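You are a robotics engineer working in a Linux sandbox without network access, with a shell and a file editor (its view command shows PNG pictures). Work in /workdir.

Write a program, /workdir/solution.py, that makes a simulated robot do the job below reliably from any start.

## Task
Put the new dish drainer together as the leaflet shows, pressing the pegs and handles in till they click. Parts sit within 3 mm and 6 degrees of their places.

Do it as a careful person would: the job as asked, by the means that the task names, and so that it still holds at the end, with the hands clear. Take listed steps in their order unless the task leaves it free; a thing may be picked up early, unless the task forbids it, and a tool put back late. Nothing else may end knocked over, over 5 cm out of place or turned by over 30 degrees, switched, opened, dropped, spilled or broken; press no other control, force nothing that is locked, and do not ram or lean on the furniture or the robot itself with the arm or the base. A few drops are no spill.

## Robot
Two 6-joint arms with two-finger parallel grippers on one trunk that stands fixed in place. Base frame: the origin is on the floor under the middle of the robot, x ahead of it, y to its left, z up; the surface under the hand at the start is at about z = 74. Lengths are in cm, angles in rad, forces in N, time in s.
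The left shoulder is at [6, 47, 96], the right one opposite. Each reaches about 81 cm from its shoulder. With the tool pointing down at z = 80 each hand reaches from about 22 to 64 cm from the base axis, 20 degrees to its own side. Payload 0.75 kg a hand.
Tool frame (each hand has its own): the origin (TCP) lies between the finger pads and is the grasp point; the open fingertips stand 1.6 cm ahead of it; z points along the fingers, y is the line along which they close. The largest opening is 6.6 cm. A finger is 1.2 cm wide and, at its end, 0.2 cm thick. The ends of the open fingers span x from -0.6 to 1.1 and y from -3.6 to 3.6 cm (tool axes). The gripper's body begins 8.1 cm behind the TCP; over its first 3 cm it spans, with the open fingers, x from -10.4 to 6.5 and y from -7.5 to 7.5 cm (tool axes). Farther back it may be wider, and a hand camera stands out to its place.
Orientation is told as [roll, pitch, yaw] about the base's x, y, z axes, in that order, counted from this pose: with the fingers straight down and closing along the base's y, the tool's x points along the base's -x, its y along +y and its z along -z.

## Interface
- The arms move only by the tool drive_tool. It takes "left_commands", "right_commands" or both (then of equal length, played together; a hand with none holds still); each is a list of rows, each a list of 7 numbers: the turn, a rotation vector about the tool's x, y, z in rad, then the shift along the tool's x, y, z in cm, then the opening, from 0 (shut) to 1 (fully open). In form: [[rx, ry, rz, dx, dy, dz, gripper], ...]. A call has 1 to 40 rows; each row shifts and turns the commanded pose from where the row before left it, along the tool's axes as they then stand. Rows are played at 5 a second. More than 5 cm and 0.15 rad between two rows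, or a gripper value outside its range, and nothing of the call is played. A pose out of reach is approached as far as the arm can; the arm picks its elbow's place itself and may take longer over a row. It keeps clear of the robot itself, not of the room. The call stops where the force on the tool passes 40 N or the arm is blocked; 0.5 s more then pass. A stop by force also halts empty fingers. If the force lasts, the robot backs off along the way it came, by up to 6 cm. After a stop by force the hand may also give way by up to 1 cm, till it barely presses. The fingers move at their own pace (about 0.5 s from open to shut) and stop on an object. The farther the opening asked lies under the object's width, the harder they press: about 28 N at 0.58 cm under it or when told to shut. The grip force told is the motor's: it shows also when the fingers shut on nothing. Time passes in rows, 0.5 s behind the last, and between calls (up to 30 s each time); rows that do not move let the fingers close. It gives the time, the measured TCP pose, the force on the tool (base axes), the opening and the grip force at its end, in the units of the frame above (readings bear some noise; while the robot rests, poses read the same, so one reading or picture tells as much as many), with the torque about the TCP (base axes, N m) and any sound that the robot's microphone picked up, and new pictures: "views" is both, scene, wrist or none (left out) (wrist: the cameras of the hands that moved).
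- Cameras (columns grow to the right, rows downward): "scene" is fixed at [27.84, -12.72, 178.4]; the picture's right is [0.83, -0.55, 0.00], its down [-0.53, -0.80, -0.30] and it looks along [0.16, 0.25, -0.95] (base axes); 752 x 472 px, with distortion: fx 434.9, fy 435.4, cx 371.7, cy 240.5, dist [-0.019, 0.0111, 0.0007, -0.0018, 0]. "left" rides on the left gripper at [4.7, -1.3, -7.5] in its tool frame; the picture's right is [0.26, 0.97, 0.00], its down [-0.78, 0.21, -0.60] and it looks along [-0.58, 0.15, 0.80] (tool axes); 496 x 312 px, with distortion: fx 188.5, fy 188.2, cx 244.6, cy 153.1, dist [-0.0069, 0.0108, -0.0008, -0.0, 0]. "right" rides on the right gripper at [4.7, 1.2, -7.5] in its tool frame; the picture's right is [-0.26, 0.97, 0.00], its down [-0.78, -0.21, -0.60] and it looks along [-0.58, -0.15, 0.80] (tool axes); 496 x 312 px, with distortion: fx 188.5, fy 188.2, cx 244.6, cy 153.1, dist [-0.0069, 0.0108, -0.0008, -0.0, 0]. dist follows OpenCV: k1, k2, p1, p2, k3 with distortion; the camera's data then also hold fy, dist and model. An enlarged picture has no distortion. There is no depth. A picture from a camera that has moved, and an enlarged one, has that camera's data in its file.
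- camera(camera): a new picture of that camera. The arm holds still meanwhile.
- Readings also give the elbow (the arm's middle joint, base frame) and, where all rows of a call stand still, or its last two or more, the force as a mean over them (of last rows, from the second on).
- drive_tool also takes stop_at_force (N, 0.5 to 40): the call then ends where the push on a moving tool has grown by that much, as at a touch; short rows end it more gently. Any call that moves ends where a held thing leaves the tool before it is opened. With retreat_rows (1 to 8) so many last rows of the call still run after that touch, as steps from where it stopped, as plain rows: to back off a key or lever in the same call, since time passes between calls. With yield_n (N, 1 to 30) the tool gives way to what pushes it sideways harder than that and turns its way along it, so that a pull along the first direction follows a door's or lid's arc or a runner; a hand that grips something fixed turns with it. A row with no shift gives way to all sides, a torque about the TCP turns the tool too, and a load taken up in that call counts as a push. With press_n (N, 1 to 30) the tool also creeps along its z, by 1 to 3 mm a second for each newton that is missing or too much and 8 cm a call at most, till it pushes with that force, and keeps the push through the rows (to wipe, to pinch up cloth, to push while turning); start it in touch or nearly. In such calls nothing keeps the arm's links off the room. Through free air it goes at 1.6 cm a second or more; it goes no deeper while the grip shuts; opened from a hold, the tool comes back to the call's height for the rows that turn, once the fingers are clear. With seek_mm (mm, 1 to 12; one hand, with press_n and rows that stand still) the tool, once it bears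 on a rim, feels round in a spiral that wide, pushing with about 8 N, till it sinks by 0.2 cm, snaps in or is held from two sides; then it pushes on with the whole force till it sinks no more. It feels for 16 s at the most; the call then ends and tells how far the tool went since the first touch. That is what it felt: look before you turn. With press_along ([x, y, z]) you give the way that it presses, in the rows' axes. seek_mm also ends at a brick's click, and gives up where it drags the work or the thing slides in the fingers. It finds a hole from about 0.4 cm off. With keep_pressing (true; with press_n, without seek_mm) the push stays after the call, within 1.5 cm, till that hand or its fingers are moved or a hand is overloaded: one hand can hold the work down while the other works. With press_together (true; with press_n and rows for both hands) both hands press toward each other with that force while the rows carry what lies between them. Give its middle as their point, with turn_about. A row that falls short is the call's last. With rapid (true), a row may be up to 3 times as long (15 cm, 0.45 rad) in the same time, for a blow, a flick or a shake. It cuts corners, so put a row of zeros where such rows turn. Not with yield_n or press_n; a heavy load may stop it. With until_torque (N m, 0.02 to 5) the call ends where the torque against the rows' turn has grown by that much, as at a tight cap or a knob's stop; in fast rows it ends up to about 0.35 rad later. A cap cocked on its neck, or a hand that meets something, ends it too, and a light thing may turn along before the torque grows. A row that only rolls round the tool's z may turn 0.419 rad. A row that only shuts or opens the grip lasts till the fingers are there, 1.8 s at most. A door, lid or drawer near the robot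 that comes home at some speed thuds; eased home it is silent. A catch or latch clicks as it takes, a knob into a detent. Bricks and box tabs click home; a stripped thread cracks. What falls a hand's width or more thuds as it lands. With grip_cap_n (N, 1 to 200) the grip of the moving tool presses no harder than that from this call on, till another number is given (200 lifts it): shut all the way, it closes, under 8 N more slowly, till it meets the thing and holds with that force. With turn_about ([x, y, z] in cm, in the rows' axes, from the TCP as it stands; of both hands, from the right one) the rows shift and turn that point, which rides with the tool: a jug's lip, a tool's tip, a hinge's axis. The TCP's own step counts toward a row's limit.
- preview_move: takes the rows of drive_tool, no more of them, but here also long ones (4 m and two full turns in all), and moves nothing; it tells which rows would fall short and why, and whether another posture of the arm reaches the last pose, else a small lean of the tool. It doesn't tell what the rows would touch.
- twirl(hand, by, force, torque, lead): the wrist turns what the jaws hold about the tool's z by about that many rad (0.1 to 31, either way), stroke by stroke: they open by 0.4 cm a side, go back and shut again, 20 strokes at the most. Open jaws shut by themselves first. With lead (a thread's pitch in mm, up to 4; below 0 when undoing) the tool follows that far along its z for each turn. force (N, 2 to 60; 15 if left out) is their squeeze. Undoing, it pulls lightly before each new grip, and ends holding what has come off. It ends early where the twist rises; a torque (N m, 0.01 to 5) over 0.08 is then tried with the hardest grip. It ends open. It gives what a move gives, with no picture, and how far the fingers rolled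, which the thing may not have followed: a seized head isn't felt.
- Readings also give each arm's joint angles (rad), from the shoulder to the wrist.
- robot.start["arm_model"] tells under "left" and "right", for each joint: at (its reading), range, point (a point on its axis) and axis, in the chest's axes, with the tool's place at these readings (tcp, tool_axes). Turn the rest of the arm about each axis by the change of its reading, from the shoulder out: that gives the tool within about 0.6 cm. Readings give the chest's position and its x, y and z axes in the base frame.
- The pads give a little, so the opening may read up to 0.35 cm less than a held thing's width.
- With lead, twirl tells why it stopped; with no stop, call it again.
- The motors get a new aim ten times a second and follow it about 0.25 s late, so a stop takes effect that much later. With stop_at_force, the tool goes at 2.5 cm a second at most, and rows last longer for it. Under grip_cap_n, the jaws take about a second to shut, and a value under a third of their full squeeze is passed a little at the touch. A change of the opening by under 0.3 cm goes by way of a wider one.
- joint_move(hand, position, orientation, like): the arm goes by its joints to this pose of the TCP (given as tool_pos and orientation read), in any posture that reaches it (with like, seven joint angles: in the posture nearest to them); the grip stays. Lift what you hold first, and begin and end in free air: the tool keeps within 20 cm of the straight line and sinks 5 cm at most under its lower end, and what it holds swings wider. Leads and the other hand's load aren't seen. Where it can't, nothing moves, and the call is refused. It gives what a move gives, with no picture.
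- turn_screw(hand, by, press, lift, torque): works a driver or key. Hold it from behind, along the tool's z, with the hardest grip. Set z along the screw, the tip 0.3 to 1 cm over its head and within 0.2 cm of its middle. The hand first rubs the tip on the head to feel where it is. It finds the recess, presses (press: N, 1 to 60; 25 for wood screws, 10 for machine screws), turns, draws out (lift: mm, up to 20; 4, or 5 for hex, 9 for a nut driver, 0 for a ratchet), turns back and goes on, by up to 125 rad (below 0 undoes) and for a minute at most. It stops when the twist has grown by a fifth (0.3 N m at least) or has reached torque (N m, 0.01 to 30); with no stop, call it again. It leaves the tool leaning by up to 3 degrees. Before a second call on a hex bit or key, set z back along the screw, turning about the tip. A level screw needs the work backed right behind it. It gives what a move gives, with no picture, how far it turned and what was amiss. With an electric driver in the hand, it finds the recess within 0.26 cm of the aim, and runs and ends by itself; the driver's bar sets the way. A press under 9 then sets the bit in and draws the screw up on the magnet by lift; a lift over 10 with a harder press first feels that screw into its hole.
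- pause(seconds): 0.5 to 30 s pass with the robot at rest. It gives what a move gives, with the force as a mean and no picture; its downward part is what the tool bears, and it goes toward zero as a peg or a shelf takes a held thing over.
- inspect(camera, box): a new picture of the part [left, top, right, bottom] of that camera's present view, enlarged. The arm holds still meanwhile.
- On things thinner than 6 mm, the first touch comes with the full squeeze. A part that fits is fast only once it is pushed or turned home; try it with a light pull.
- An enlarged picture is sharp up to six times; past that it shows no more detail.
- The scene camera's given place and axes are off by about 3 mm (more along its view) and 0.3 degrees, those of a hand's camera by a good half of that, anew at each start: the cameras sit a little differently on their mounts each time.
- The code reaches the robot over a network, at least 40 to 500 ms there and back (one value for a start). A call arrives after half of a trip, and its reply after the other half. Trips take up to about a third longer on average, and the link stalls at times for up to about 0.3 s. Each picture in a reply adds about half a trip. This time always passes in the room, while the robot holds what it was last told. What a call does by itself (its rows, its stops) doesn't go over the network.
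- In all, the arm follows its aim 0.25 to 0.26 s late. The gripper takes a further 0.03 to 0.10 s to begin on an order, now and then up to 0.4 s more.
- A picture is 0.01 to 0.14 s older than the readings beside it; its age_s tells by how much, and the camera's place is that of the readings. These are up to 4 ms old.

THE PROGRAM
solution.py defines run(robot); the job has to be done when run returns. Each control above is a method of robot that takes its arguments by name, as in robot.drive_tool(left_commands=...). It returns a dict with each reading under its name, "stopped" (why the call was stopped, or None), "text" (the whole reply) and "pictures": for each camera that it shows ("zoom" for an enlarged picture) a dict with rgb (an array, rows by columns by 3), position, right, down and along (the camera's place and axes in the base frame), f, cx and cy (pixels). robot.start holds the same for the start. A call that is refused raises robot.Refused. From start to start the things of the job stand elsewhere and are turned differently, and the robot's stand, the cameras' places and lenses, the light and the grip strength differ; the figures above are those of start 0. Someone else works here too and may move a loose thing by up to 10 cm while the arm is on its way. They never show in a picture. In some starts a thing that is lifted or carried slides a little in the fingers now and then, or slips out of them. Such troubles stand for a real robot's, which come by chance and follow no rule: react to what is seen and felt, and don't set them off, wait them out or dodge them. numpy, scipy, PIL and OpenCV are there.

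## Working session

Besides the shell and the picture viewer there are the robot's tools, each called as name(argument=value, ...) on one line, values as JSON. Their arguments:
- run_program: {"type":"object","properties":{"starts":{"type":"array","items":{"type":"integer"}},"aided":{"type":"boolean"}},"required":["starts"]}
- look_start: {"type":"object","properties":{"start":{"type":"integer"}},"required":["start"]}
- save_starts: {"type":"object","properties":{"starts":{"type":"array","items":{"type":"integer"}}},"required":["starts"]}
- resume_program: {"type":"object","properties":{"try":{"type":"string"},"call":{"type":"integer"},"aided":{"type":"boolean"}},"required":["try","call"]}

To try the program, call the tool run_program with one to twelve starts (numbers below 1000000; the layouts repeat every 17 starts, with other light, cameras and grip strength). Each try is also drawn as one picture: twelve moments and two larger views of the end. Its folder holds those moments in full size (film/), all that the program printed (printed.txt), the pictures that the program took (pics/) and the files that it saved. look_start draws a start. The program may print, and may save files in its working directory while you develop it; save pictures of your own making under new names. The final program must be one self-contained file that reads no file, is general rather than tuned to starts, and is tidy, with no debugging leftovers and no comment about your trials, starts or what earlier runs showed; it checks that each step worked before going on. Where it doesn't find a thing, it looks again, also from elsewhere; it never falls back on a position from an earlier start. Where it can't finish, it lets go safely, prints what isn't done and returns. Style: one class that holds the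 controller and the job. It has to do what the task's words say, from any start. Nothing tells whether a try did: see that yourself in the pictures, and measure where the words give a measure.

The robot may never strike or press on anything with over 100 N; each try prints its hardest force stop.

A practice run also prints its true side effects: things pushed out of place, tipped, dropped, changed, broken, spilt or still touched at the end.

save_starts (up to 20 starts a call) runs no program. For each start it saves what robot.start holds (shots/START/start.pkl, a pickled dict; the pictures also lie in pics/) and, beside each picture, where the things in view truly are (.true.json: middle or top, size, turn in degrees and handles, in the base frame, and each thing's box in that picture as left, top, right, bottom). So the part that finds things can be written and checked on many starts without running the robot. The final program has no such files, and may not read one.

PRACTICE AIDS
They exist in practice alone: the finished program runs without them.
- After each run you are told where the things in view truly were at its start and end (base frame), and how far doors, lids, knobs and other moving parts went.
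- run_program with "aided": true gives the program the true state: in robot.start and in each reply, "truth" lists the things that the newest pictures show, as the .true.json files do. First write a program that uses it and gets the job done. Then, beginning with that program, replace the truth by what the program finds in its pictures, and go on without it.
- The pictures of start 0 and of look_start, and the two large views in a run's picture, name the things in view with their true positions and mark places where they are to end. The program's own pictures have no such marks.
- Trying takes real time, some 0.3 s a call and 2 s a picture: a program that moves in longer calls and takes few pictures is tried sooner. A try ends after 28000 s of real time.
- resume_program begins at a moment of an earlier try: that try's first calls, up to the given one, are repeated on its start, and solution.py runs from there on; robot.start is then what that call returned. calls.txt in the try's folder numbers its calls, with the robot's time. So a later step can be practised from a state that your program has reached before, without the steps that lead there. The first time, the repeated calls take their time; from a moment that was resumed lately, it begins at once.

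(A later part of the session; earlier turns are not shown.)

```bash
cd /workdir; sed -n 1,420p dev/f_job.py
```

```text
# ---------------------------------------------------------------- the job

WRIST_BOX = [90, 0, 406, 199]
# The empty hand comes over a thing with its TCP at this height.
HOVER_Z = TABLE_Z + 14.2
# A leaning hand stands back by this much times its lean to have the socket in view from high up.
STAND_BACK = 14.0
# From these places, on its own side, a hand looks for what the scene camera does not show.
LOOKOUTS = [(24, 44), (24, 16), (40, 30)]
# How far a view may correct the hand's pose (shift, turn): after a long way, after a short one, and to rule out a near miss.
ROUGHLY_KNOWN = [1.0, 1.0, 0.15, 0.05, 0.05, 0.06]
NEARLY_KNOWN = [0.08, 0.08, 0.04, 0.004, 0.004, 0.006]
FAIRLY_KNOWN = [0.25, 0.25, 0.25, 0.012, 0.012, 0.02]
# The ways in which a held part may lie (along it, across it, up): how far it may be off, and the steps to try.
GRIPPED = [0.12, 0.12, 0.1, 0.03, 0.015, 0.015], np.zeros((1, 6))
CAUGHT = [0.2, 0.2, 0.2, 0.06, 0.06, 0.06], np.zeros((1, 6))
SLIDING = [0.01, 0.12, 0.5, 0.04, 0.004, 0.008], grid([0], [0], np.arange(-1.9, 0.5, 0.1), span(0.06, 0.03), [0], [0])
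SWINGING = [0.01, 0.12, 0.03, 0.06, 0.12, 0.008], grid([0], [0], [0], span(0.12, 0.03), span(0.24, 0.02), [0])
# The same for a part that has been let go in its socket.
LEANING = [0.1, 0.1, 0.1, 0.06, 0.06, 0.03], grid([0], [0], [0], span(0.08, 0.02), span(0.08, 0.02), [0])
RAISED = [0.5, 0.5, 0.6, 0.08, 0.08, 0.03], grid(span(0.4, 0.4), [0], [0.3, 0.6, 1.2], span(0.12, 0.06), span(0.12, 0.06), [0])
# The same for a fallen part (across the line of sight, along it): as the scene camera has placed it, and as a hand's camera has.
GLIMPSED = [0.3, 0.3, 1.5, 0.3, 0.3, 0.06], grid(span(0.4, 0.4), span(0.4, 0.4), np.arange(-1.5, 3, 0.3), span(0.3, 0.15), span(0.3, 0.15), [0])
SIGHTED = [0.5, 0.5, 0.5, 0.08, 0.08, 0.08], grid(span(1.5, 0.15), span(1.5, 0.15), span(1, 0.5), [0], [0], span(0.1, 0.05))
# Where a part's foot is slid over the rim of its socket: first across the part, then round a spiral.
SEARCH = [(0, 0), (0, 0.22), (0, -0.22)] + [((0.22 + 0.018 * k) * math.sin(k), -(0.22 + 0.018 * k) * math.cos(k)) for k in range(1, 16)]
# How many of these points are tried. A handle would swing in the fingers, so it is lifted and set down anew instead.
FEELS = dict(tall=3, low=3, cup=len(SEARCH), handle=1, peg=len(SEARCH))
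# Where there is no other room to turn the base, it may push a tray this far from where that first stood.
NUDGE = 2.4
# So often a part that stands askew is taken hold of again, and one that has fallen is picked up.
REPAIRS, RESCUES = 4, 10
NAMES = dict(tall="tall hoop", low="low hoop", cup="cup", handle="handle", peg="peg", base="base", hoop_tray="hoops' tray", peg_tray="pegs' tray")


class DrainerJob:
    """Puts the drainer together. A step that does not work out raises RuntimeError."""

    def __init__(self, robot):
        self.robot, self.state = robot, robot.start
        self.arms = {}
        for hand in SHOULDER:
            read = self.read(hand)
            mount = inverse(read) @ make_view(robot.start["pictures"][hand]).T
            self.arms[hand] = SimpleNamespace(aim=read, opening=FULL_OPENING, sag=np.zeros(6), skew=np.zeros(6), parked=False, told_mount=mount, mount=mount)
        self.dishes, self.tray_homes = {}, {}
        self.edge = self.open_ground = self.bare_table = self.backdrop = None
        # A part's host is a dish, a hand or None for the table; "at" is its pose there. It is astray from a fall till it stands in a proper place again.
        starts = [(kind, tray, flat(x, y, FLOOR_Z)) for tray in HOLDERS for kind, x, y in HOLDERS[tray]] + [("cup", None, None)] * 2
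        self.parts = [SimpleNamespace(kind=kind, host=host, at=at, home=(host, at), seat=None, clicked=False, sure=False, astray=False, misses=0, repairs=0, rescues=0,
                                      tried={hand: np.zeros(len(PINCHES[kind][1])) for hand in SHOULDER}) for kind, host, at in starts]
        self.troubles = self.drags = 0

    @property
    def filled(self):
        return [part.seat for part in self.parts if part.host == "base"]

    # ------------------------------------------------------------ moving

    def read(self, hand):
        return tool_pose(self.state[hand + "_tool_pos"], self.state[hand + "_orientation"])

    def skewed(self, hand, T, sign=1):
        """From poses as the motors read them to the true ones, or back."""
        turn = flat(0, 0, 0, bearing(hand, T.reshape(-1, 4, 4).mean(0)))[:3, :3]
        return moved(T, sign * (self.arms[hand].skew.reshape(2, 3) @ turn.T).ravel())

    def tool(self, hand):
        return self.skewed(hand, self.read(hand))

    def effort(self, hand, tools, lift, margin=0.0):
        """What it costs the arm to come down to these poses from so high above them."""
        reads = self.skewed(hand, tools, -1)
        costs, near = strain(hand, lifted(reads, lift), margin), reads[..., 0, 3] < 31
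        costs[near] += 50 * (body_gap(reads[near]) < 0)
        return costs

    def listen(self, reply):
        """Keeps track of the catches, which snap as they take and pop as they let go. A sound is put down to the part nearest to a hand."""
        for sound in re.findall("snap|click|pop", reply["text"]):
            parts = [p for p in self.parts if p.kind in CLICKING and p.host in ("base", *SHOULDER) and p.clicked == (sound == "pop")]
            if parts:
                part = min(parts, key=lambda p: min(math.dist(self.place_of(p)[:2, 3], self.tool(hand)[:2, 3]) for hand in SHOULDER))
                part.clicked, part.sure = not part.clicked, False
        self.note("", reply=reply)
        return reply

    def drive(self, hand, aims):
        """Plays the aims with the hand's present opening."""
        arm = self.arms[hand]
        aims = [pose_of(hand, joints_of(hand, T)) for T in aims]
        rows = rows_through([arm.aim, *aims], arm.opening)
        for first in range(0, len(rows), 40):
            self.state = self.listen(self.robot.drive_tool(**{hand + "_commands": rows[first:first + 40]}, views="none"))
            if self.state["stopped"]:
                arm.aim = self.read(hand)
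                raise RuntimeError(f"the {hand} arm was stopped: {self.state['stopped']}")
            if "out of reach" in self.state["text"]:
                arm.aim = self.resting_aim(hand)
                raise RuntimeError(f"the {hand} arm fell short")
        arm.aim = aims[-1]

    def track(self, hand, targets, pace, load=0.0):
        """Aims that take the tool on straight lines through true poses, leading each joint by its play, and the last joint angles."""
        arm = self.arms[hand]
        corners = [self.read(hand)] + [self.skewed(hand, T, -1) for T in targets]
        q, side, aims = joints_of(hand, corners[0]), np.zeros(6), []
        for A, B in zip(corners, corners[1:]):
            for T in line(hand, A, B, pace):
                goal = joints_of(hand, T)
                turning = np.abs(goal - q) > 0.0008
                side, q = np.where(turning, np.sign(goal - q), side), np.where(turning, goal, q)
                aims.append(pose_of(hand, goal - arm.sag + load + play(goal) * side))
        return aims, goal

    def go(self, hand, *targets, pace=3.5, learn=0.0):
        """Through the poses. After a way through free air, this share of what is missing is put down to the joints' sag."""
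        arm = self.arms[hand]
        aims, goal = self.track(hand, targets, pace)
        self.drive(hand, aims + aims[-1:] * 2 + [pose_of(hand, goal - arm.sag)])
        arm.sag += learn * np.clip(joints_of(hand, self.read(hand)) - goal, -0.02, 0.02)

    def settle(self, hand, target, point=(0, 0, 0), within=0.2):
        """Brings this point of the tool right over its place. Each joint comes from the side that a way down would take."""
        arm = self.arms[hand]
        for gain in (0.8, 0.5, 0.4, 0.3):
            aims, goal = self.track(hand, [target], 1.2)
            lead = play(goal) * np.where(joints_of(hand, lifted(pose_of(hand, goal), -1)) - goal > -0.0008, 1, -1)
            back, forth, middle = (pose_of(hand, goal - arm.sag + share * lead) for share in (-1.1, 1, 0))
            self.drive(hand, aims[:-1] + [back] * 3 + [forth] * 3 + [middle])
            arm.sag += gain * np.clip(joints_of(hand, self.read(hand)) - goal, -0.02, 0.02)
            miss = carry(self.tool(hand), point) - carry(target, point)
            self.note("settle", miss)
            if math.hypot(*miss[:2]) < within and abs(miss[2]) < 0.3:
                break

    def bear(self, hand, force, over):
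        """Slides the tool, level, to over that pose while it bears down with this force; tells how far it sank."""
        height = self.tool(hand)[2, 3]
        target = lifted(over, height - over[2, 3])
        q = joints_of(hand, self.skewed(hand, target, -1))
        torque = joint_rates(hand, q)[2] * -force / 100
        slide, _ = self.track(hand, [target], 0.15, torque / STIFFNESS)
        down = pose_of(hand, q - self.arms[hand].sag + play(q) * np.clip(torque / 0.2, -1, 1) + torque / STIFFNESS)
        self.drive(hand, slide + slide[-1:] + [down] * 3)
        return height - self.tool(hand)[2, 3]

    def resting_aim(self, hand):
        return pose_of(hand, joints_of(hand, self.read(hand)) - self.arms[hand].sag)

    def relax(self, hand):
        self.drive(hand, [self.resting_aim(hand)] * 3)

    def set_opening(self, hand, opening):
        self.arms[hand].opening = opening
        self.drive(hand, [self.arms[hand].aim] * 3)
        return self.state[hand + "_opening"]

    def aloft(self, hand, T):
        """The pose over T in which the hand and what it holds are over everything."""
        part = self.held(hand)
        return lifted(T, max(HOVER_Z - T[2, 3], TABLE_Z + FLOOR_Z + CARRY - lowest(part.kind, T @ part.at) if part else -99))

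    def rise(self, hand):
        """Straight up, gently at first."""
        T = self.tool(hand)
        way = self.aloft(hand, T)[2, 3] - T[2, 3]
        if way > 0.5:
            first, _ = self.track(hand, [lifted(T, min(way, 2.4))], 0.6)
            rest, goal = self.track(hand, [lifted(T, way)], 1.6)
            self.drive(hand, first + rest[1:] + rest[-1:] + [pose_of(hand, goal - self.arms[hand].sag)])

    def gate(self, hand, x, y, z):
        """A pose on the hand's own side, with the wrist unturned."""
        place = x, math.copysign(y, SHOULDER[hand][1]), z
        return tool_pose(place, (0, 0, bearing(hand, pose(place))))

    def park(self, hand):
        """Takes the hand out of the scene camera's view and the other hand's way."""
        if not self.arms[hand].parked:
            self.rise(hand)
            self.go(hand, lifted(self.tool(hand), 1.5), self.gate(hand, 27, 26, 103), self.gate(hand, 12, 19, 102), self.gate(hand, -2, 21, 100))
            self.arms[hand].parked = True

    def travel(self, hand, T):
        """Over everything to a pose that is itself high enough."""
        arm = self.arms[hand]
        for other in SHOULDER.keys() - {hand}:
            self.park(other)
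        self.rise(hand)
        gates = [self.gate(hand, 12, 19, 102), self.gate(hand, 27, 26, 103)] if arm.parked else [lifted(self.tool(hand), 1.5)]
        arm.parked = False
        self.go(hand, *gates, lifted(T, 2.0), T, learn=0.7)

    # ------------------------------------------------------------ seeing

    def held(self, hand):
        return next((part for part in self.parts if part.host == hand), None)

    def place_of(self, part):
        if part.host in SHOULDER:
            return self.tool(part.host) @ part.at
        return self.dishes[part.host] @ part.at if part.host else part.at

    def standing(self, *but):
        """The parts (kind, pose) that stand on the table or in a dish."""
        return [(p.kind, self.place_of(p)) for p in self.parts if p.host not in SHOULDER and p.at is not None and not any(p is q for q in but)]

    def group(self, host):
        return [(host, self.dishes[host], -1)] + [(p.kind, self.place_of(p), 1.15) for p in self.parts if p.host == host]

    def look(self, camera, box=None):
        rows, columns, _ = self.robot.start["pictures"][camera]["rgb"].shape
        box = np.clip(box or [0, 0, columns, rows], 0, [columns, rows] * 2).astype(int).tolist()
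        return make_view(self.listen(self.robot.inspect(camera=camera, box=box))["pictures"]["zoom"])

    def scene_zoom(self, point, half):
        return self.look("scene", box_round(make_view(self.robot.start["pictures"]["scene"]), point, half))

    def scene_view(self):
        view = self.look("scene")
        for hand in SHOULDER:
            hide_arm(view, hand, self.read(hand), self.state[hand + "_elbow"])
        return view

    def find_mount(self, hand):
        """Finds where the hand's camera truly sits from where it sees the open fingers."""
        arm, view = self.arms[hand], self.look(hand)
        view.T = arm.told_mount
        steps = grid(span(0.5, 0.1), span(0.5, 0.1), span(0.7, 0.1), [0], [0], [0])
        E, score = register(view, [("fingers", np.eye(4), -9)], (), pose(view.T[:3, 3]), [0.2, 0.2, 0.3, 0.003, 0.003, 0.003], steps, 2)
        self.note("mount", hand, score, E[:3, 3])
        if score > 0.55:
            arm.mount = inverse(E) @ view.T

    def wrist_view(self, hand, box=WRIST_BOX):
        """A view of the hand's camera, in which a held part has been located."""
        arm, part, opening = self.arms[hand], self.held(hand), self.state[hand + "_opening"]
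        view = self.look(hand, box)
        view.read = view.T @ inverse(arm.told_mount)
        view.tool = self.skewed(hand, view.read)
        view.T = view.tool @ arm.mount
        if part:
            self.check_grip(hand)
            view.fingers = arm.mount, opening
            self.locate_held(view, part)
            view.fingers = None
            view.hidden |= grown(silhouette(view, part.kind, view.tool @ part.at), 2)
        hide_fingers(view, view.tool, opening)
        return view

    def look_out(self, hand, frame):
        """Holds the empty hand wide open at the origin of this level frame."""
        self.rise(hand)
        self.arms[hand].opening = FULL_OPENING
        self.travel(hand, frame @ TOOL_DOWN)

    def look_round(self, hand, missing=()):
        """The whole view of the hand's camera, set right by such dishes as it shows."""
        view = self.wrist_view(hand, None)
        things = [thing for name in self.dishes if name not in missing for thing in self.group(name)]
        if things:
            self.orient(hand, view, things, True)
        return view

    def table_views(self, missing=()):
        """Views of the table: first with the arms aside, then with each free hand held high."""
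        for hand in SHOULDER:
            self.park(hand)
        yield self.scene_view()
        for hand, (x, y) in [(hand, spot) for spot in LOOKOUTS for hand in ("right", "left") if not self.held(hand)]:
            self.look_out(hand, flat(x, math.copysign(y, SHOULDER[hand][1]), 101))
            yield self.scene_view()
            yield self.look_round(hand, missing)

    def survey(self):
        """Finds the base, the trays, the loose parts and the free ground."""
        dishes, cups, scene = ["base", *HOLDERS], [part for part in self.parts if not (part.host or part.astray)], None
        for view in self.table_views(dishes):
            masks = colours(view)
            scene = scene or (view, masks)
            self.edge = self.edge or table_edge(view, masks)
            for name in list(dishes):
                contents = [(p.kind, p.at) for p in self.parts if p.host == name]
                T, score = find_dish(view, masks, name, contents, [self.dishes[name]] if name in self.dishes else [], self.edge)
                self.note("survey", name, score, T[:2, 3], math.degrees(yaw_of(T)))
                if score > 0.36:
                    self.dishes[name] = T
                if score > 0.36 or not (contents or name == "base"):
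                    dishes.remove(name)
            if cups and not dishes:
                cups = self.find_cups(view, masks, cups, view is scene[0])
            self.note("view", view=view)
            if not cups and not dishes:
                break
        if dishes or (cups and not self.backdrop):
            raise RuntimeError(f"not in sight: {', '.join([NAMES[name] for name in dishes] + [cup.kind for cup in cups])}")
        for cup in cups:
            self.lose(cup)
        for part in self.strays():
            self.find_stray(part)
        if not any(part.astray for part in self.parts):
            self.backdrop = backdrop(scene[0], self.standing(), self.dishes["base"], self.backdrop, self.edge)
        for tray in HOLDERS:
            if tray not in self.tray_homes or math.dist(self.tray_homes[tray][:2, 3], self.dishes[tray][:2, 3]) > 2 * NUDGE:
                self.tray_homes[tray] = self.dishes[tray]
        self.open_ground, self.bare_table = ground(*scene, self.standing() + list(self.dishes.items()), self.edge)

    def find_cups(self, view, masks, cups, zoom):
        """Gives these cups the places of the cups that the view shows; tells which are left over."""
        others, found = [(kind, T, -1) for kind, T in self.standing(*cups)], []
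        for x, y in cup_guesses(view, masks):
            inside = [name for name, T in self.dishes.items() if (np.abs(carry(inverse(T), (x, y, 0))[:2]) < SHAPES[name].edges[:, :2].max(0) - 1.5).all()]
            if "base" not in inside and x > self.edge:
                fits = [fit_flat(view, "cup", [], flat(x, y, TABLE_Z + FLOOR_Z * bool(inside), yaw), others, 1.5, 0.2) for yaw in (0, 0.52, 1.05)]
                found.append(max(fits, key=lambda fit: fit[1]))
        cups, last = list(cups), [cup.at[:2, 3] for cup in cups if cup.at is not None]
        for T, score in sorted(found, key=lambda fit: -fit[1] - 0.3 * any(math.dist(fit[0][:2, 3], point) < 2 for point in last)):
            if cups and score > 0.35 and all(math.dist(T[:2, 3], P[:2, 3]) > 5 for kind, P in self.standing(*cups) if kind == "cup"):
                cup = cups.pop(int(np.argmin([0 if cup.at is None else math.dist(cup.at[:2, 3], T[:2, 3]) for cup in cups])))
                cup.at = fit_flat(self.scene_zoom(T[:3, 3] + 5 * UP, 10), "cup", [], T, others, 0.6, 0.2, 4)[0] if zoom else T
                self.note("survey cup", score, cup.at[:3, 3], math.degrees(yaw_of(cup.at)))
        return cups

    def strays(self):
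        return [part for part in self.parts if part.astray and not part.host]

    def find_stray(self, part):
        """Finds how a fallen part lies. What one view suggests is checked enlarged, and from the side by a hand's camera."""
        kind, known, eye = part.kind, self.standing(part), np.array(self.robot.start["pictures"]["scene"]["position"])
        for view in self.table_views():
            guesses = sightings(view, self.backdrop, kind, known) + [part.at] * (part.at is not None)
            self.note("sightings", kind, *[(middle_of(kind, T), tilt_of(T)) for T in guesses], self.truth(None, kind), view=view)
            part.at = None
            while guesses:
                middle = middle_of(kind, guesses[0])
                here, guesses = ([T for T in guesses if (math.dist(middle_of(kind, T), middle) < 6) == near] for near in (True, False))
                zoom, side, fits = self.scene_zoom(middle, 11), self.side_view(middle), []
                for T in here:
                    T, _ = fit_stray(zoom, kind, T, known, eye, [0.4, 0.4, 0.7, 0.2, 0.2, 0.2])
                    T, score = fit_stray(side, kind, T, known, eye, *GLIMPSED)
                    fits.append((score, fit_stray(zoom, kind, T, known, eye, [0.4, 0.4, 0.05, 0.02, 0.02, 0.02])[1], T))
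                *scores, T = max(fits, key=lambda fit: fit[0] + fit[1])
                self.note("FOUND", kind, *[(a, b, middle_of(kind, T), math.degrees(tilt_of(T))) for a, b, T in fits], view=side)
                if sum(scores) > 0.9 and scores[0] > 0.35:
                    sunk = (eye - T[:3, 3]) / (eye[2] - T[2, 3]) * max(0, TABLE_Z - lowest(kind, T))
                    part.at = lifted(T, sunk[2], sunk[:2])
                    return
        raise RuntimeError(f"the fallen {NAMES[kind]} is not in sight")

    def side_view(self, point):
        """A view of this point, aslant from above, by the nearest free hand."""
        hand = min(SHOULDER, key=lambda hand: math.dist(point, SHOULDER[hand]) + 99 * bool(self.held(hand)))
        far = np.clip(math.dist(point[:2], SHOULDER[hand][:2]) - 9, 22, 50)
        self.look_out(hand, flat(*SHOULDER[hand], bearing(hand, pose(point))) @ pose((far, 0, 0)))
        return self.wrist_view(hand, box_round(self.look_round(hand), point, 9))

    def locate_held(self, view, part):
        """Finds how the part lies in the fingers.

        The first view, taken before it is lifted, shows how it was gripped. From there it may slide
        down on its way; and once it has touched something, it may have swung about the pads.
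        """
        P = view.tool @ (part.at if part.gripped is None else part.gripped)
        frame, along = view.tool @ pose(PINCH), unit(np.cross(view.tool[:3, 1], P[:3, 2]))
        frame[:3, :3] = np.column_stack([along, np.cross(P[:3, 2], along), P[:3, 2]])
        ways = [CAUGHT if part.astray else GRIPPED] if part.gripped is None else [SLIDING, SWINGING][: 1 + part.touched]
        things, fits = [(part.kind, P, TABLE_Z + MOUTH_Z - P[2, 3] - 0.3)], []
        for spread, steps in ways:
            steps = steps[steps[:, 2] > GRIP[part.kind][0] - TALL[part.kind] - 1]
            fits.append(register(view, things, (), frame, spread, steps_in(frame, steps), 3))
        self.note("held", *[x for E, score in fits for x in (score, step_between(np.eye(4), inverse(frame) @ E @ frame))])
        E, score = max(fits, key=lambda fit: fit[1])
        if score > 0.3:
            part.at = inverse(view.tool) @ E @ P
        if part.gripped is None or part.touched:
            part.gripped = part.at

    def orient(self, hand, view, things, wide):
        """Finds how the hand truly stands from where its view shows these things; tells whether they were seen there."""
        told, best = (view.tool, view.T), -1
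        turns = grid(span(0.14, 0.014), span(0.14, 0.014), span(0.12, 0.03))
        first = (ROUGHLY_KNOWN, np.hstack([np.cross(turns, view.tool[:3, 3] - view.T[:3, 3]), turns]), 4) if wide else (NEARLY_KNOWN,)
        for search in (first, (FAIRLY_KNOWN, np.random.default_rng(0).normal(size=(5000, 6)) * FAIRLY_KNOWN, 3)):
            E, score = register(view, things, (), pose(view.tool[:3, 3]), *search)
            if score > best + 0.05:
                view.tool, view.T, best = inverse(E) @ view.tool, inverse(E) @ view.T, score
            if best > 0.72:
                break
        skew = step_between(view.read, view.tool).reshape(2, 3) @ flat(0, 0, 0, bearing(hand, view.read))[:3, :3]
        self.note("hand", things[0][0], best, skew.ravel(), view=view)
        if best < (0.45 if wide and not self.troubles else 0.33) or np.linalg.norm(skew[0]) > 3.5 or np.linalg.norm(skew[1]) > 0.28:
            view.tool, view.T = told
            return False
        self.arms[hand].skew = skew.ravel()
        return True

    def sight(self, hand, things, wide=False):
        """A view of the hand's camera, by which the hand has been set right against these things."""
        view = self.wrist_view(hand)
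        if not self.orient(hand, view, things, wide):
            raise RuntimeError(f"the {NAMES[things[0][0]]} is not where it was")
        return view

    # ------------------------------------------------------------ handling

    def lose(self, part):
        """Notes that a part is no longer where it was, unless its catch holds it. On its way it may have struck those that sit in the base."""
        part.misses = 0
        if part.clicked:
            part.host, part.at = "base", part.goal
            return
        part.host, part.at, part.astray = None, None if part.host in SHOULDER else self.place_of(part), True
        for other in self.parts:
            if not other.clicked:
                other.sure, other.repairs = False, 0

    def check_grip(self, hand):
```

```bash
cd /workdir; sed -n 420,800p dev/f_job.py
```

```text
    def check_grip(self, hand):
        part = self.held(hand)
        if part and self.state[hand + "_opening"] < GRIP[part.kind][1] / 2:
            self.lose(part)
            raise RuntimeError(f"the {NAMES[part.kind]} has slipped out of the fingers")

    def hover(self, hand, T, things):
        """Brings the empty hand high over T and sets it right by the sight of these things; gives that pose."""
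        high = self.aloft(hand, T)
        self.travel(hand, high)
        self.sight(hand, things, wide=True)
        return high

    def come_over(self, hand, T, things, opening, height):
        """Brings the open hand to this height over T by the sight of these things; gives the last view."""
        self.rise(hand)
        self.arms[hand].opening = opening
        self.go(hand, self.hover(hand, T, things), lifted(T, height), pace=1.6, learn=0.5)
        return self.sight(hand, things)

    def gape(self, part, host):
        return GRIP[part.kind][3 if host == "base" else 2]

    def grasp(self, hand, part, G):
        """Shuts the hand on the part, with the tool at G in the part's frame."""
        kind, P, opening = part.kind, self.place_of(part), self.gape(part, part.host)
        clear = TALL[kind] - GRIP[kind][0] + 1.3
        part.misses += 1
        view = self.come_over(hand, P @ G, self.group(part.host) if part.host else [(kind, P, 0.8)], opening, clear + 1.4)
        if part.host:
            E, score = register(view, [(kind, P, 1.15)], (), P, [0.1, 0.1, 0.02, 0.02, 0.02, 0.02])
            self.note("part", score, step_between(P, E @ P))
            if score < 0.3:
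                raise RuntimeError(f"the {NAMES[kind]} is not where it should stand")
            P = E @ P
        self.settle(hand, lifted(P @ G, clear + 0.8), within=0.3)
        self.settle(hand, P @ G)
        self.shut_on(hand, part, P, G)

    def shut_on(self, hand, part, P, G):
        """Shuts the fingers on the part that lies at P, and looks how they hold it."""
        at, opening = inverse(self.tool(hand)) @ P, self.arms[hand].opening
        width = self.set_opening(hand, 0)
        self.note("grip", width, self.state[hand + "_grip_force"])
        if abs(width - GRIP[part.kind][1]) > 0.4:
            self.set_opening(hand, opening)
            raise RuntimeError(f"the fingers missed the {NAMES[part.kind]}")
        at[1, 3] -= carry(at @ G, PINCH)[1]
        if part.host != "base":
            part.home, part.hand, part.goal, part.rounds = part.home if part.astray else (part.host, part.at), hand, None, 0
        part.host, part.at, part.grasp, part.gripped, part.touched, part.misses = hand, at, G, None, False, 0
        self.wrist_view(hand, None if part.astray else WRIST_BOX)

    def aim(self, part, place, height, aside=(0, 0)):
        """The tool's pose that holds the part so high over the place, and so far aside in the place's axes."""
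        return lifted(place @ pose((*aside, 0)), height) @ inverse(part.at)

    def offset(self, part, place):
        """How the part lies off the place, in the place's axes."""
        return step_between(np.eye(4), inverse(place) @ self.place_of(part))

    def seen_offset(self, hand, part, host, place):
        self.sight(hand, self.group(host))
        self.note("seen", self.offset(part, place), self.truth(part, place))
        return self.offset(part, place)

    def insert(self, hand, part, host, place):
        """Brings the held part over the dish's socket at this place, and sets it in."""
        if np.linalg.norm(self.offset(part, place)[:3]) > 2:
            high = self.aim(part, place, CARRY)
            self.travel(hand, lifted(high, 0, -STAND_BACK * high[:2, 2]))
            self.sight(hand, self.group(host), wide=True)
            self.go(hand, self.aim(part, place, CARRY), self.aim(part, place, 3.0), pace=1.5, learn=0.5)
        for attempt in range(8 if FEELS[part.kind] == 1 else 4):
            if self.offset(part, place)[2] < 2:
                self.relax(hand)
                self.go(hand, lifted(self.tool(hand), 2.8 - self.offset(part, place)[2]), pace=0.5)
            middle = 0.6 * np.array(SEARCH[max(0, attempt - 1)]) if FEELS[part.kind] == 1 else np.array([0.2 * wrap(attempt, 3), 0])
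            self.sight(hand, self.group(host))
            for _ in range(2):
                self.settle(hand, self.aim(part, place, 1.75, middle), part.at[:3, 3], 0.12)
                here = self.seen_offset(hand, part, host, place)
                if math.dist(here[:2], middle) < 0.15 and here[2] > 1.4:
                    break
            self.note("over", attempt, self.offset(part, place), self.truth(part, place))
            if self.feel_in(hand, part, host, place, middle):
                self.note("RESULT", part.kind, attempt)
                return
        raise RuntimeError(f"the {NAMES[part.kind]} does not go in")

    def feel_in(self, hand, part, host, place, middle):
        """Lowers the part and slides it over the socket's rim till it sinks in; tells whether it then stands in the socket."""
        drift, level = np.zeros(2), None
        self.go(hand, self.aim(part, place, 0.8, middle), pace=0.3)
        part.touched = True
        self.note("down", self.offset(part, place), self.truth(part, place))
        for aside in middle + SEARCH[:FEELS[part.kind]]:
            for _ in range(3):
                sunk = self.bear(hand, 3, self.aim(part, place, 0, aside - drift))
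                here = self.offset(part, place)
                self.note("touch", aside, here, self.truth(part, place))
                if sunk < 0.1 or here[2] < 0.7:
                    break
            if part.kind in ARCHES and not part.clicked:
                here = self.seen_offset(hand, part, host, place)
            if level is None:
                level = math.inf if part.kind in CLICKING else max(0.8, here[2] - 0.3)
            if part.clicked or here[2] < level or self.one_end_in(part, here):
                if self.press_home(hand, part, host, place, aside):
                    return True
                here = self.offset(part, place)
                level = here[2] - 0.25
            if np.abs(here[3:5]).max() > 0.1 or math.hypot(*here[:2]) > 0.9:
                return False
            drift = np.clip(drift + 0.5 * (here[:2] - aside), -0.3, 0.3)
        return False

    def one_end_in(self, part, here):
        """Whether the bar of a part at this offset dips into the socket with one end, while the other lies on the socket's end."""
        return part.kind in ARCHES and 0.3 < here[2] < 1.1 and 0.04 < abs(here[4]) < 0.2 and here[0] * here[4] < 0

    def rock_in(self, hand, part, place, here):
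        """Slides such a part till its low end meets the socket's wall and sets it level there; tells where it then lies."""
        side = np.sign(here[4])
        self.bear(hand, 2, lifted(self.tool(hand), 0, place[:2, 0] * (0.55 * side - here[0])))
        self.note("slid", self.offset(part, place), self.truth(part, place))
        self.go(hand, self.aim(part, place, 0.3, (0.45 * side, 0)), pace=0.25)
        self.note("rocked", self.offset(part, place), self.truth(part, place))
        return 0.2 * side, 0

    def press_home(self, hand, part, host, place, aside=(0, 0)):
        """Presses the part down till it clicks or is seen on the socket's floor; tells whether it stands in the socket."""
        clicks, here = part.kind in CLICKING and host == "base", self.offset(part, place)
        part.touched = True
        for force in (6, 9, 12, 15, 18) if clicks else (4, 6, 8):
            if self.ease(hand, part, place):
                return True
            if self.one_end_in(part, here):
                aside = self.rock_in(hand, part, place, here)
            elif not clicks and here[2] > 0.2:
                self.go(hand, self.aim(part, place, max(-0.1, here[2] - 0.6), aside), pace=0.25)
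            self.bear(hand, force, self.aim(part, place, 0, aside))
            self.note("push", force, self.offset(part, place), self.truth(part, place))
            if not part.clicked and (part.kind != "peg" or force > 9):
                here = self.seen_offset(hand, part, host, place)
                astray = here[2] > 0.9 or abs(here[3]) > 0.12 or math.hypot(*here[:2]) > 0.9
                if (not clicks and here[2] < 0.3) or (astray and not self.one_end_in(part, here)):
                    break
        if clicks and not part.clicked and here[2] < 0.2:
            self.tug(hand, part, place)
        return self.ease(hand, part, place) or self.stands_in(part, place)

    def tug(self, hand, part, place):
        """Tries a part that has come down without a sound with a light pull: if its catch has taken, the base comes along."""
        part.clicked = True
        self.relax(hand)
        self.go(hand, lifted(self.tool(hand), 0.8), pace=0.2)
        steps = grid([0], [0], np.arange(0, 1, 0.1), [0], [0], [0])
        E, score = register(self.wrist_view(hand), self.group("base"), (), place, [0.2, 0.2, 1.0, 0.03, 0.03, 0.02], steps)
        self.note("TUG", part.kind, part.clicked, score, self.offset(part, place), self.offset(part, E @ place), self.truth(part, place))
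        part.clicked = part.clicked and score > 0.4 and self.offset(part, E @ place)[2] < 0.3
        self.go(hand, self.aim(part, place, 0), pace=0.2)

    def stands_in(self, part, place):
        """Whether the part is so deep in the socket at this place that it would stand alone."""
        return part.clicked or (np.abs(self.offset(part, place)[:3]) < (1.5, 0.4, 0.75)).all()

    def ease(self, hand, part, place):
        """Sets a part that has clicked upright under a light push; tells whether its catch holds."""
        for _ in range(2):
            if part.clicked:
                self.bear(hand, 3, self.aim(part, place, 0))
                self.note("eased", self.offset(part, place), self.truth(part, place))
        return part.clicked

    def stand(self, hand, part, place):
        """Lowers the held part till it rests at this place."""
        self.travel(hand, self.aloft(hand, self.aim(part, place, 0)))
        if part.astray:
            self.look_round(hand)
        else:
            self.wrist_view(hand)
        self.go(hand, self.aloft(hand, self.aim(part, place, 0)), self.aim(part, place, 2.5), pace=1.5, learn=0.7)
        self.settle(hand, self.aim(part, place, 1.5), part.at[:3, 3], 0.4)
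        self.go(hand, self.aim(part, place, 0.3), pace=0.4)
        for _ in range(8):
            if self.bear(hand, 4, self.aim(part, place, 0)) < 0.08:
                break
        self.relax(hand)
        self.note("stood", self.offset(part, place))

    def put(self, hand, part, host, place):
        """Puts the held part at this place, in a dish or on the table, and lets go of it."""
        if host:
            self.insert(hand, part, host, place)
            self.let_go(hand, part, host, inverse(self.dishes[host]) @ place)
        else:
            self.stand(hand, part, place)
            T = self.place_of(part)
            self.let_go(hand, part, None, moved(place, step_between(place, T) * [1, 1, 0, 0, 0, 1]))

    def let_go(self, hand, part, host, at):
        """Opens the hand and takes it clear. Fingers that have come from the side go back the same way."""
        self.relax(hand)
        aslant = part.astray and not host
        self.set_opening(hand, GRIP[part.kind][1] + 1.2 if aslant else self.gape(part, host))
        part.host, part.at = host, at
        if aslant:
            self.go(hand, self.tool(hand) @ pose((0, 0, -2.5 - GRIP[part.kind][1] / 2)), pace=0.4)
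        self.rise(hand)

    def sits(self, hand, part):
        """Looks whether the part that was let go stands in its socket as it should; if not, notes how it stands."""
        place, T = self.dishes["base"] @ part.goal, self.tool(hand)
        self.go(hand, lifted(T, 0, -STAND_BACK * T[:2, 2]), pace=1.6, learn=0.5)
        view, things, top = self.sight(hand, self.group("base")), [(part.kind, place, 1.15)], place @ pose(GRIP[part.kind][0] * UP)
        E, score = register(view, things, (), place, LEANING[0], steps_in(place, LEANING[1]))
        raised, raised_score = register(view, things, (), top, RAISED[0], steps_in(place, RAISED[1]))
        found = (raised if raised_score > score + 0.15 else E) @ place
        self.note("CHECK", part.kind, score, step_between(np.eye(4), inverse(place) @ found), raised_score, self.truth(part, place), view=view)
        part.sure = (max(score, raised_score) > 0.3 and found[2, 3] - place[2, 3] < 0.35 and tilt_of(found) < (0.05 if part.kind == "peg" else 0.07)
                     and (part.clicked or part.kind not in CLICKING))
        part.at = part.goal if part.sure else inverse(self.dishes["base"]) @ found
        return part.sure

    def grasp_costs(self, hand, part, tools, opening):
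        return self.effort(hand, tools, CARRY) + crowding(tools, opening, balls_of(self.standing(part)))

    def choose(self, part, places):
        """The cheapest way to take the part to the place given for each hand: its cost, the hand, the grasp and its style."""
        (poses, styles), options = GRASPS[part.kind], []
        for hand, place in places.items():
            picks = self.grasp_costs(hand, part, self.place_of(part) @ poses, GRIP[part.kind][2])
            totals = styles + part.tried[hand][:len(styles)] + picks.min(1) + self.grasp_costs(hand, part, place @ poses, GRIP[part.kind][3]).min(1)
            style = np.argmin(totals)
            options.append((totals[style], hand, poses[style, np.argmin(picks[style])], style))
        return min(options, key=lambda option: option[0])

    def best_turn(self, hand, part, place):
        """The cost of bringing the held part to the place, and the turn of the place that suits the hand best."""
        places = place @ SYMMETRIES[part.kind]
        costs = self.grasp_costs(hand, part, places @ inverse(part.at), GRIP[part.kind][3])
        return costs.min(), places[np.argmin(costs)]

    def fit(self, seat, part):
        """Fetches this part, or any of the right kind, and seats it."""
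        places = dict.fromkeys(SHOULDER, self.dishes["base"] @ seat_pose(seat))
        parts = [part] if part else [p for p in self.parts if p.kind == seat[0] and p.host != "base"]
        cost, hand, G, style, part = min([(*self.choose(p, places), p) for p in parts], key=lambda option: option[0])
        self.note("FIT", seat, hand, cost, tilt_of(G @ TOOL_DOWN))
        if cost > 12:
            raise RuntimeError(f"the {NAMES[part.kind]} cannot be taken to its seat")
        part.seat = seat
        part.tried[hand][style] += 0.7
        self.grasp(hand, part, G)
        self.deliver(hand, part)

    def deliver(self, hand, part):
        """Seats the held part. Where the seat is out of reach, or has failed twice, the part goes back."""
        part.rounds += 1
        cost, place = self.best_turn(hand, part, self.dishes["base"] @ seat_pose(part.seat)) if part.seat else (NEVER, None)
        if cost > 14 or part.rounds > 2:
            self.put(hand, part, part.home[0], self.home_of(hand, part))
            return
        part.goal = inverse(self.dishes["base"]) @ place
        self.put(hand, part, "base", place)
        self.troubles = self.drags = 0
        self.confirm(part)

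    def confirm(self, part):
        """Makes sure that a part on the base sits right. If not, it is pressed home where it stands, or by turns set in anew."""
        hand, place = part.hand, self.dishes["base"] @ part.goal
        if math.dist(self.tool(hand)[:2, 3], (place @ part.grasp)[:2, 3]) > 3:
            self.hover(hand, place @ part.grasp, self.group("base"))
        while not self.sits(hand, part) and part.repairs < REPAIRS:
            part.repairs += 1
            self.grasp(hand, part, part.grasp)
            high = self.offset(part, place)[2] > 0.35 and not part.clicked
            if (high and part.repairs % 2 == 0) or (not self.press_home(hand, part, "base", place) and high):
                self.insert(hand, part, "base", place)
            self.let_go(hand, part, "base", part.goal)

    def home_of(self, hand, part):
        host, at = part.home
        return self.best_turn(hand, part, self.dishes[host] @ at if host else at)[1]

    def room(self, part, bases):
        """Two maps: how much level ground there is for the part round each cell, with the base at all these poses, and that ground's height."""
        rims = np.min([gaps_to(self.dishes[tray], (14.5, 11.5), 1.8) for tray in HOLDERS], axis=0)
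        gaps = [np.abs(rims) - 0.3 * (rims < 0)] + [gaps - 1.5 * (rims > 0) for gaps in [self.bare_table] + [gaps_to(T, (17, 11.5), 1.65) for T in bases]]
        gaps += [gaps_to(self.dishes[tray] @ flat(x, y, 0), HOLDER[kind][:2], 0) for tray in HOLDERS for kind, x, y in HOLDERS[tray]]
        gaps += [far_from(middle_of(kind, T)) - (2 if kind != "cup" and tilt_of(T) < 0.2 else 5) for kind, T in self.standing(part)]
        return np.min(gaps, axis=0), TABLE_Z + FLOOR_Z * (rims < 0)

    def set_aside(self, cup, course):
        """Stands a cup on free ground, on the table or in a tray, out of the way of the drags to come."""
        drags = [(T, move.hold[0]) for move in course for T in move.path]
        room, floor = self.room(cup, [self.dishes["base"]] + [T for T, _ in drags])
        room = np.min([room] + [far_from((T @ G)[:3, 3]) - 9 for T, G in drags], axis=0)
        options = []
        for hand in SHOULDER:
            far = far_from(SHOULDER[hand])
            worth = np.minimum(room, 6.5) - 0.02 * np.abs(far - 38) - 9 * ((far > 60) | (far < 26) | (np.abs(MAP_Y) > 56))
            x, y, _ = peaks(worth[None], 1, 0)[0]
            place = flat(x, y, at_cells(floor, np.array([x, y])), yaw_of(self.dishes["peg_tray"]))
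            cost, _, G, _ = self.choose(cup, {hand: place})
            options.append((cost + 3 * max(0, 4.5 - worth.max()) ** 2, hand, G, place))
        cost, hand, G, place = min(options, key=lambda option: option[0])
        self.note("ASIDE", hand, cost, cup.at[:2, 3], place[:2, 3])
        if cost > 12:
            raise RuntimeError("there is no room to set a cup aside")
        cup.seat = None
        self.grasp(hand, cup, G)
        self.put(hand, cup, None, self.best_turn(hand, cup, place)[1])

    def drag(self, hand, hold, path):
        """Slides the base along the path."""
        G, width, _ = hold
        arm = self.arms[hand]
        self.come_over(hand, self.dishes["base"] @ G, self.group("base"), width + 1.35, 3.6)
        self.settle(hand, lifted(self.dishes["base"] @ G, 2.4), within=0.25)
        self.settle(hand, self.dishes["base"] @ G)
        try:
            found = self.set_opening(hand, 0)
            self.note("hold", found, width, self.state[hand + "_grip_force"])
            if abs(found - width) > 0.45:
                raise RuntimeError("the fingers missed the base")
            tools = [lifted(T @ G, 0.1) for T in path[1:]]
            self.go(hand, *tools, pace=0.9)
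            for _ in range(2):
                miss = step_between(self.tool(hand), tools[-1]) * [1, 1, 0, 0, 0, 1]
                self.note("dragged", miss, self.state[hand + "_opening"], self.truth(None, None))
                if not 0.6 < math.hypot(*miss[:2]) + 15 * abs(miss[5]) < 4:
                    break
                self.drive(hand, [moved(arm.aim, miss * k / 3) for k in (1, 2, 3, 3, 3)])
        finally:
            self.relax(hand)
            T = self.tool(hand) @ inverse(G)
            self.dishes["base"] = flat(*T[:2, 3], TABLE_Z, yaw_of(T))
            self.set_opening(hand, width + 1.0)
            self.rise(hand)

    # ------------------------------------------------------------ fallen parts

    def handling(self, hand, part, tools):
        """What it costs the hand to take up or to put down a fallen part in each of these poses."""
        heights = np.max([(2 - 2 * self.open_ground) * (self.open_ground < 0)]
                         + [2.0 * (gaps_to(T, SHAPES[name].edges[:, :2].max(0), 1.6) < 0.5) for name, T in self.dishes.items()], axis=0)
        costs = 0.5 * (1 - tools[..., 2, 2].clip(None, 0) ** 2) + NEVER * (tools[..., 2, 2] > -0.38)
        for cost_of in (lambda T: grounding(T, GRIP[part.kind][2], TABLE_Z + heights),
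                        lambda T: np.maximum(self.effort(hand, T, 0), self.effort(hand, T, CARRY + 2)),
                        lambda T: crowding(T, GRIP[part.kind][2], balls_of(self.standing(part)))):
            able = costs < 5
            if able.any():
                costs[able] += cost_of(tools[able])
        return np.where(costs < 5, costs, NEVER)

    def ways_back(self, part):
        """Where a fallen part can be put, standing or lying, and what is left to do from there; and the same for each hand and style once it is held.

        A cup is done when it stands. Any other part is done in its holder, where only the usual grasps put it; that place comes last.
        """
        kind, (poses, styles), (room, floor) = part.kind, PINCHES[part.kind], self.room(part, [self.dishes["base"]])
        worths = [np.minimum(room, 6) - 0.08 * np.abs(far_from(SHOULDER[hand]) - 48) - 9 * (np.abs(MAP_Y) > 56) for hand in SHOULDER]
        places = np.array([flat(x, y, at_cells(floor, np.array([x, y])), yaw) @ resting(kind, tilt) for worth in worths
                           for x, y, _ in peaks(worth[None], 12, 6) for yaw in np.arange(16) * math.pi / 8 for tilt in (0, QUARTER)])
        gaps = np.array([at_cells(room, carry(T, OUTLINES[kind])).min() for T in places])
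        places, risks = (values[gaps >= min(0.7, gaps.max())] for values in (places, 0.4 * np.maximum(2.5 - gaps, 0)))
        left = np.where((places[:, 2, 2] > 0.9) & (kind == "cup"), 0, NEVER)
        if kind != "cup":
            places, risks, left = np.vstack([places, [self.dishes[part.home[0]] @ part.home[1]]]), np.r_[risks, 0], np.r_[left, 0]
        costs = np.stack([self.handling(hand, part, places[:, None, None] @ poses).min(2) for hand in SHOULDER], axis=1)
        if kind != "cup":
            costs[-1, :, len(GRASPS[kind][1]):] = NEVER
        for _ in range(4):
            onward = (costs + (left + risks)[:, None, None]).min(0) + styles + 1
            left = np.minimum(left, (costs + onward).min((1, 2)))
        return places, left + risks, dict(zip(SHOULDER, onward))

    def rescue(self, part):
        """Picks a fallen part up and puts it down a step nearer to standing in a proper place."""
```

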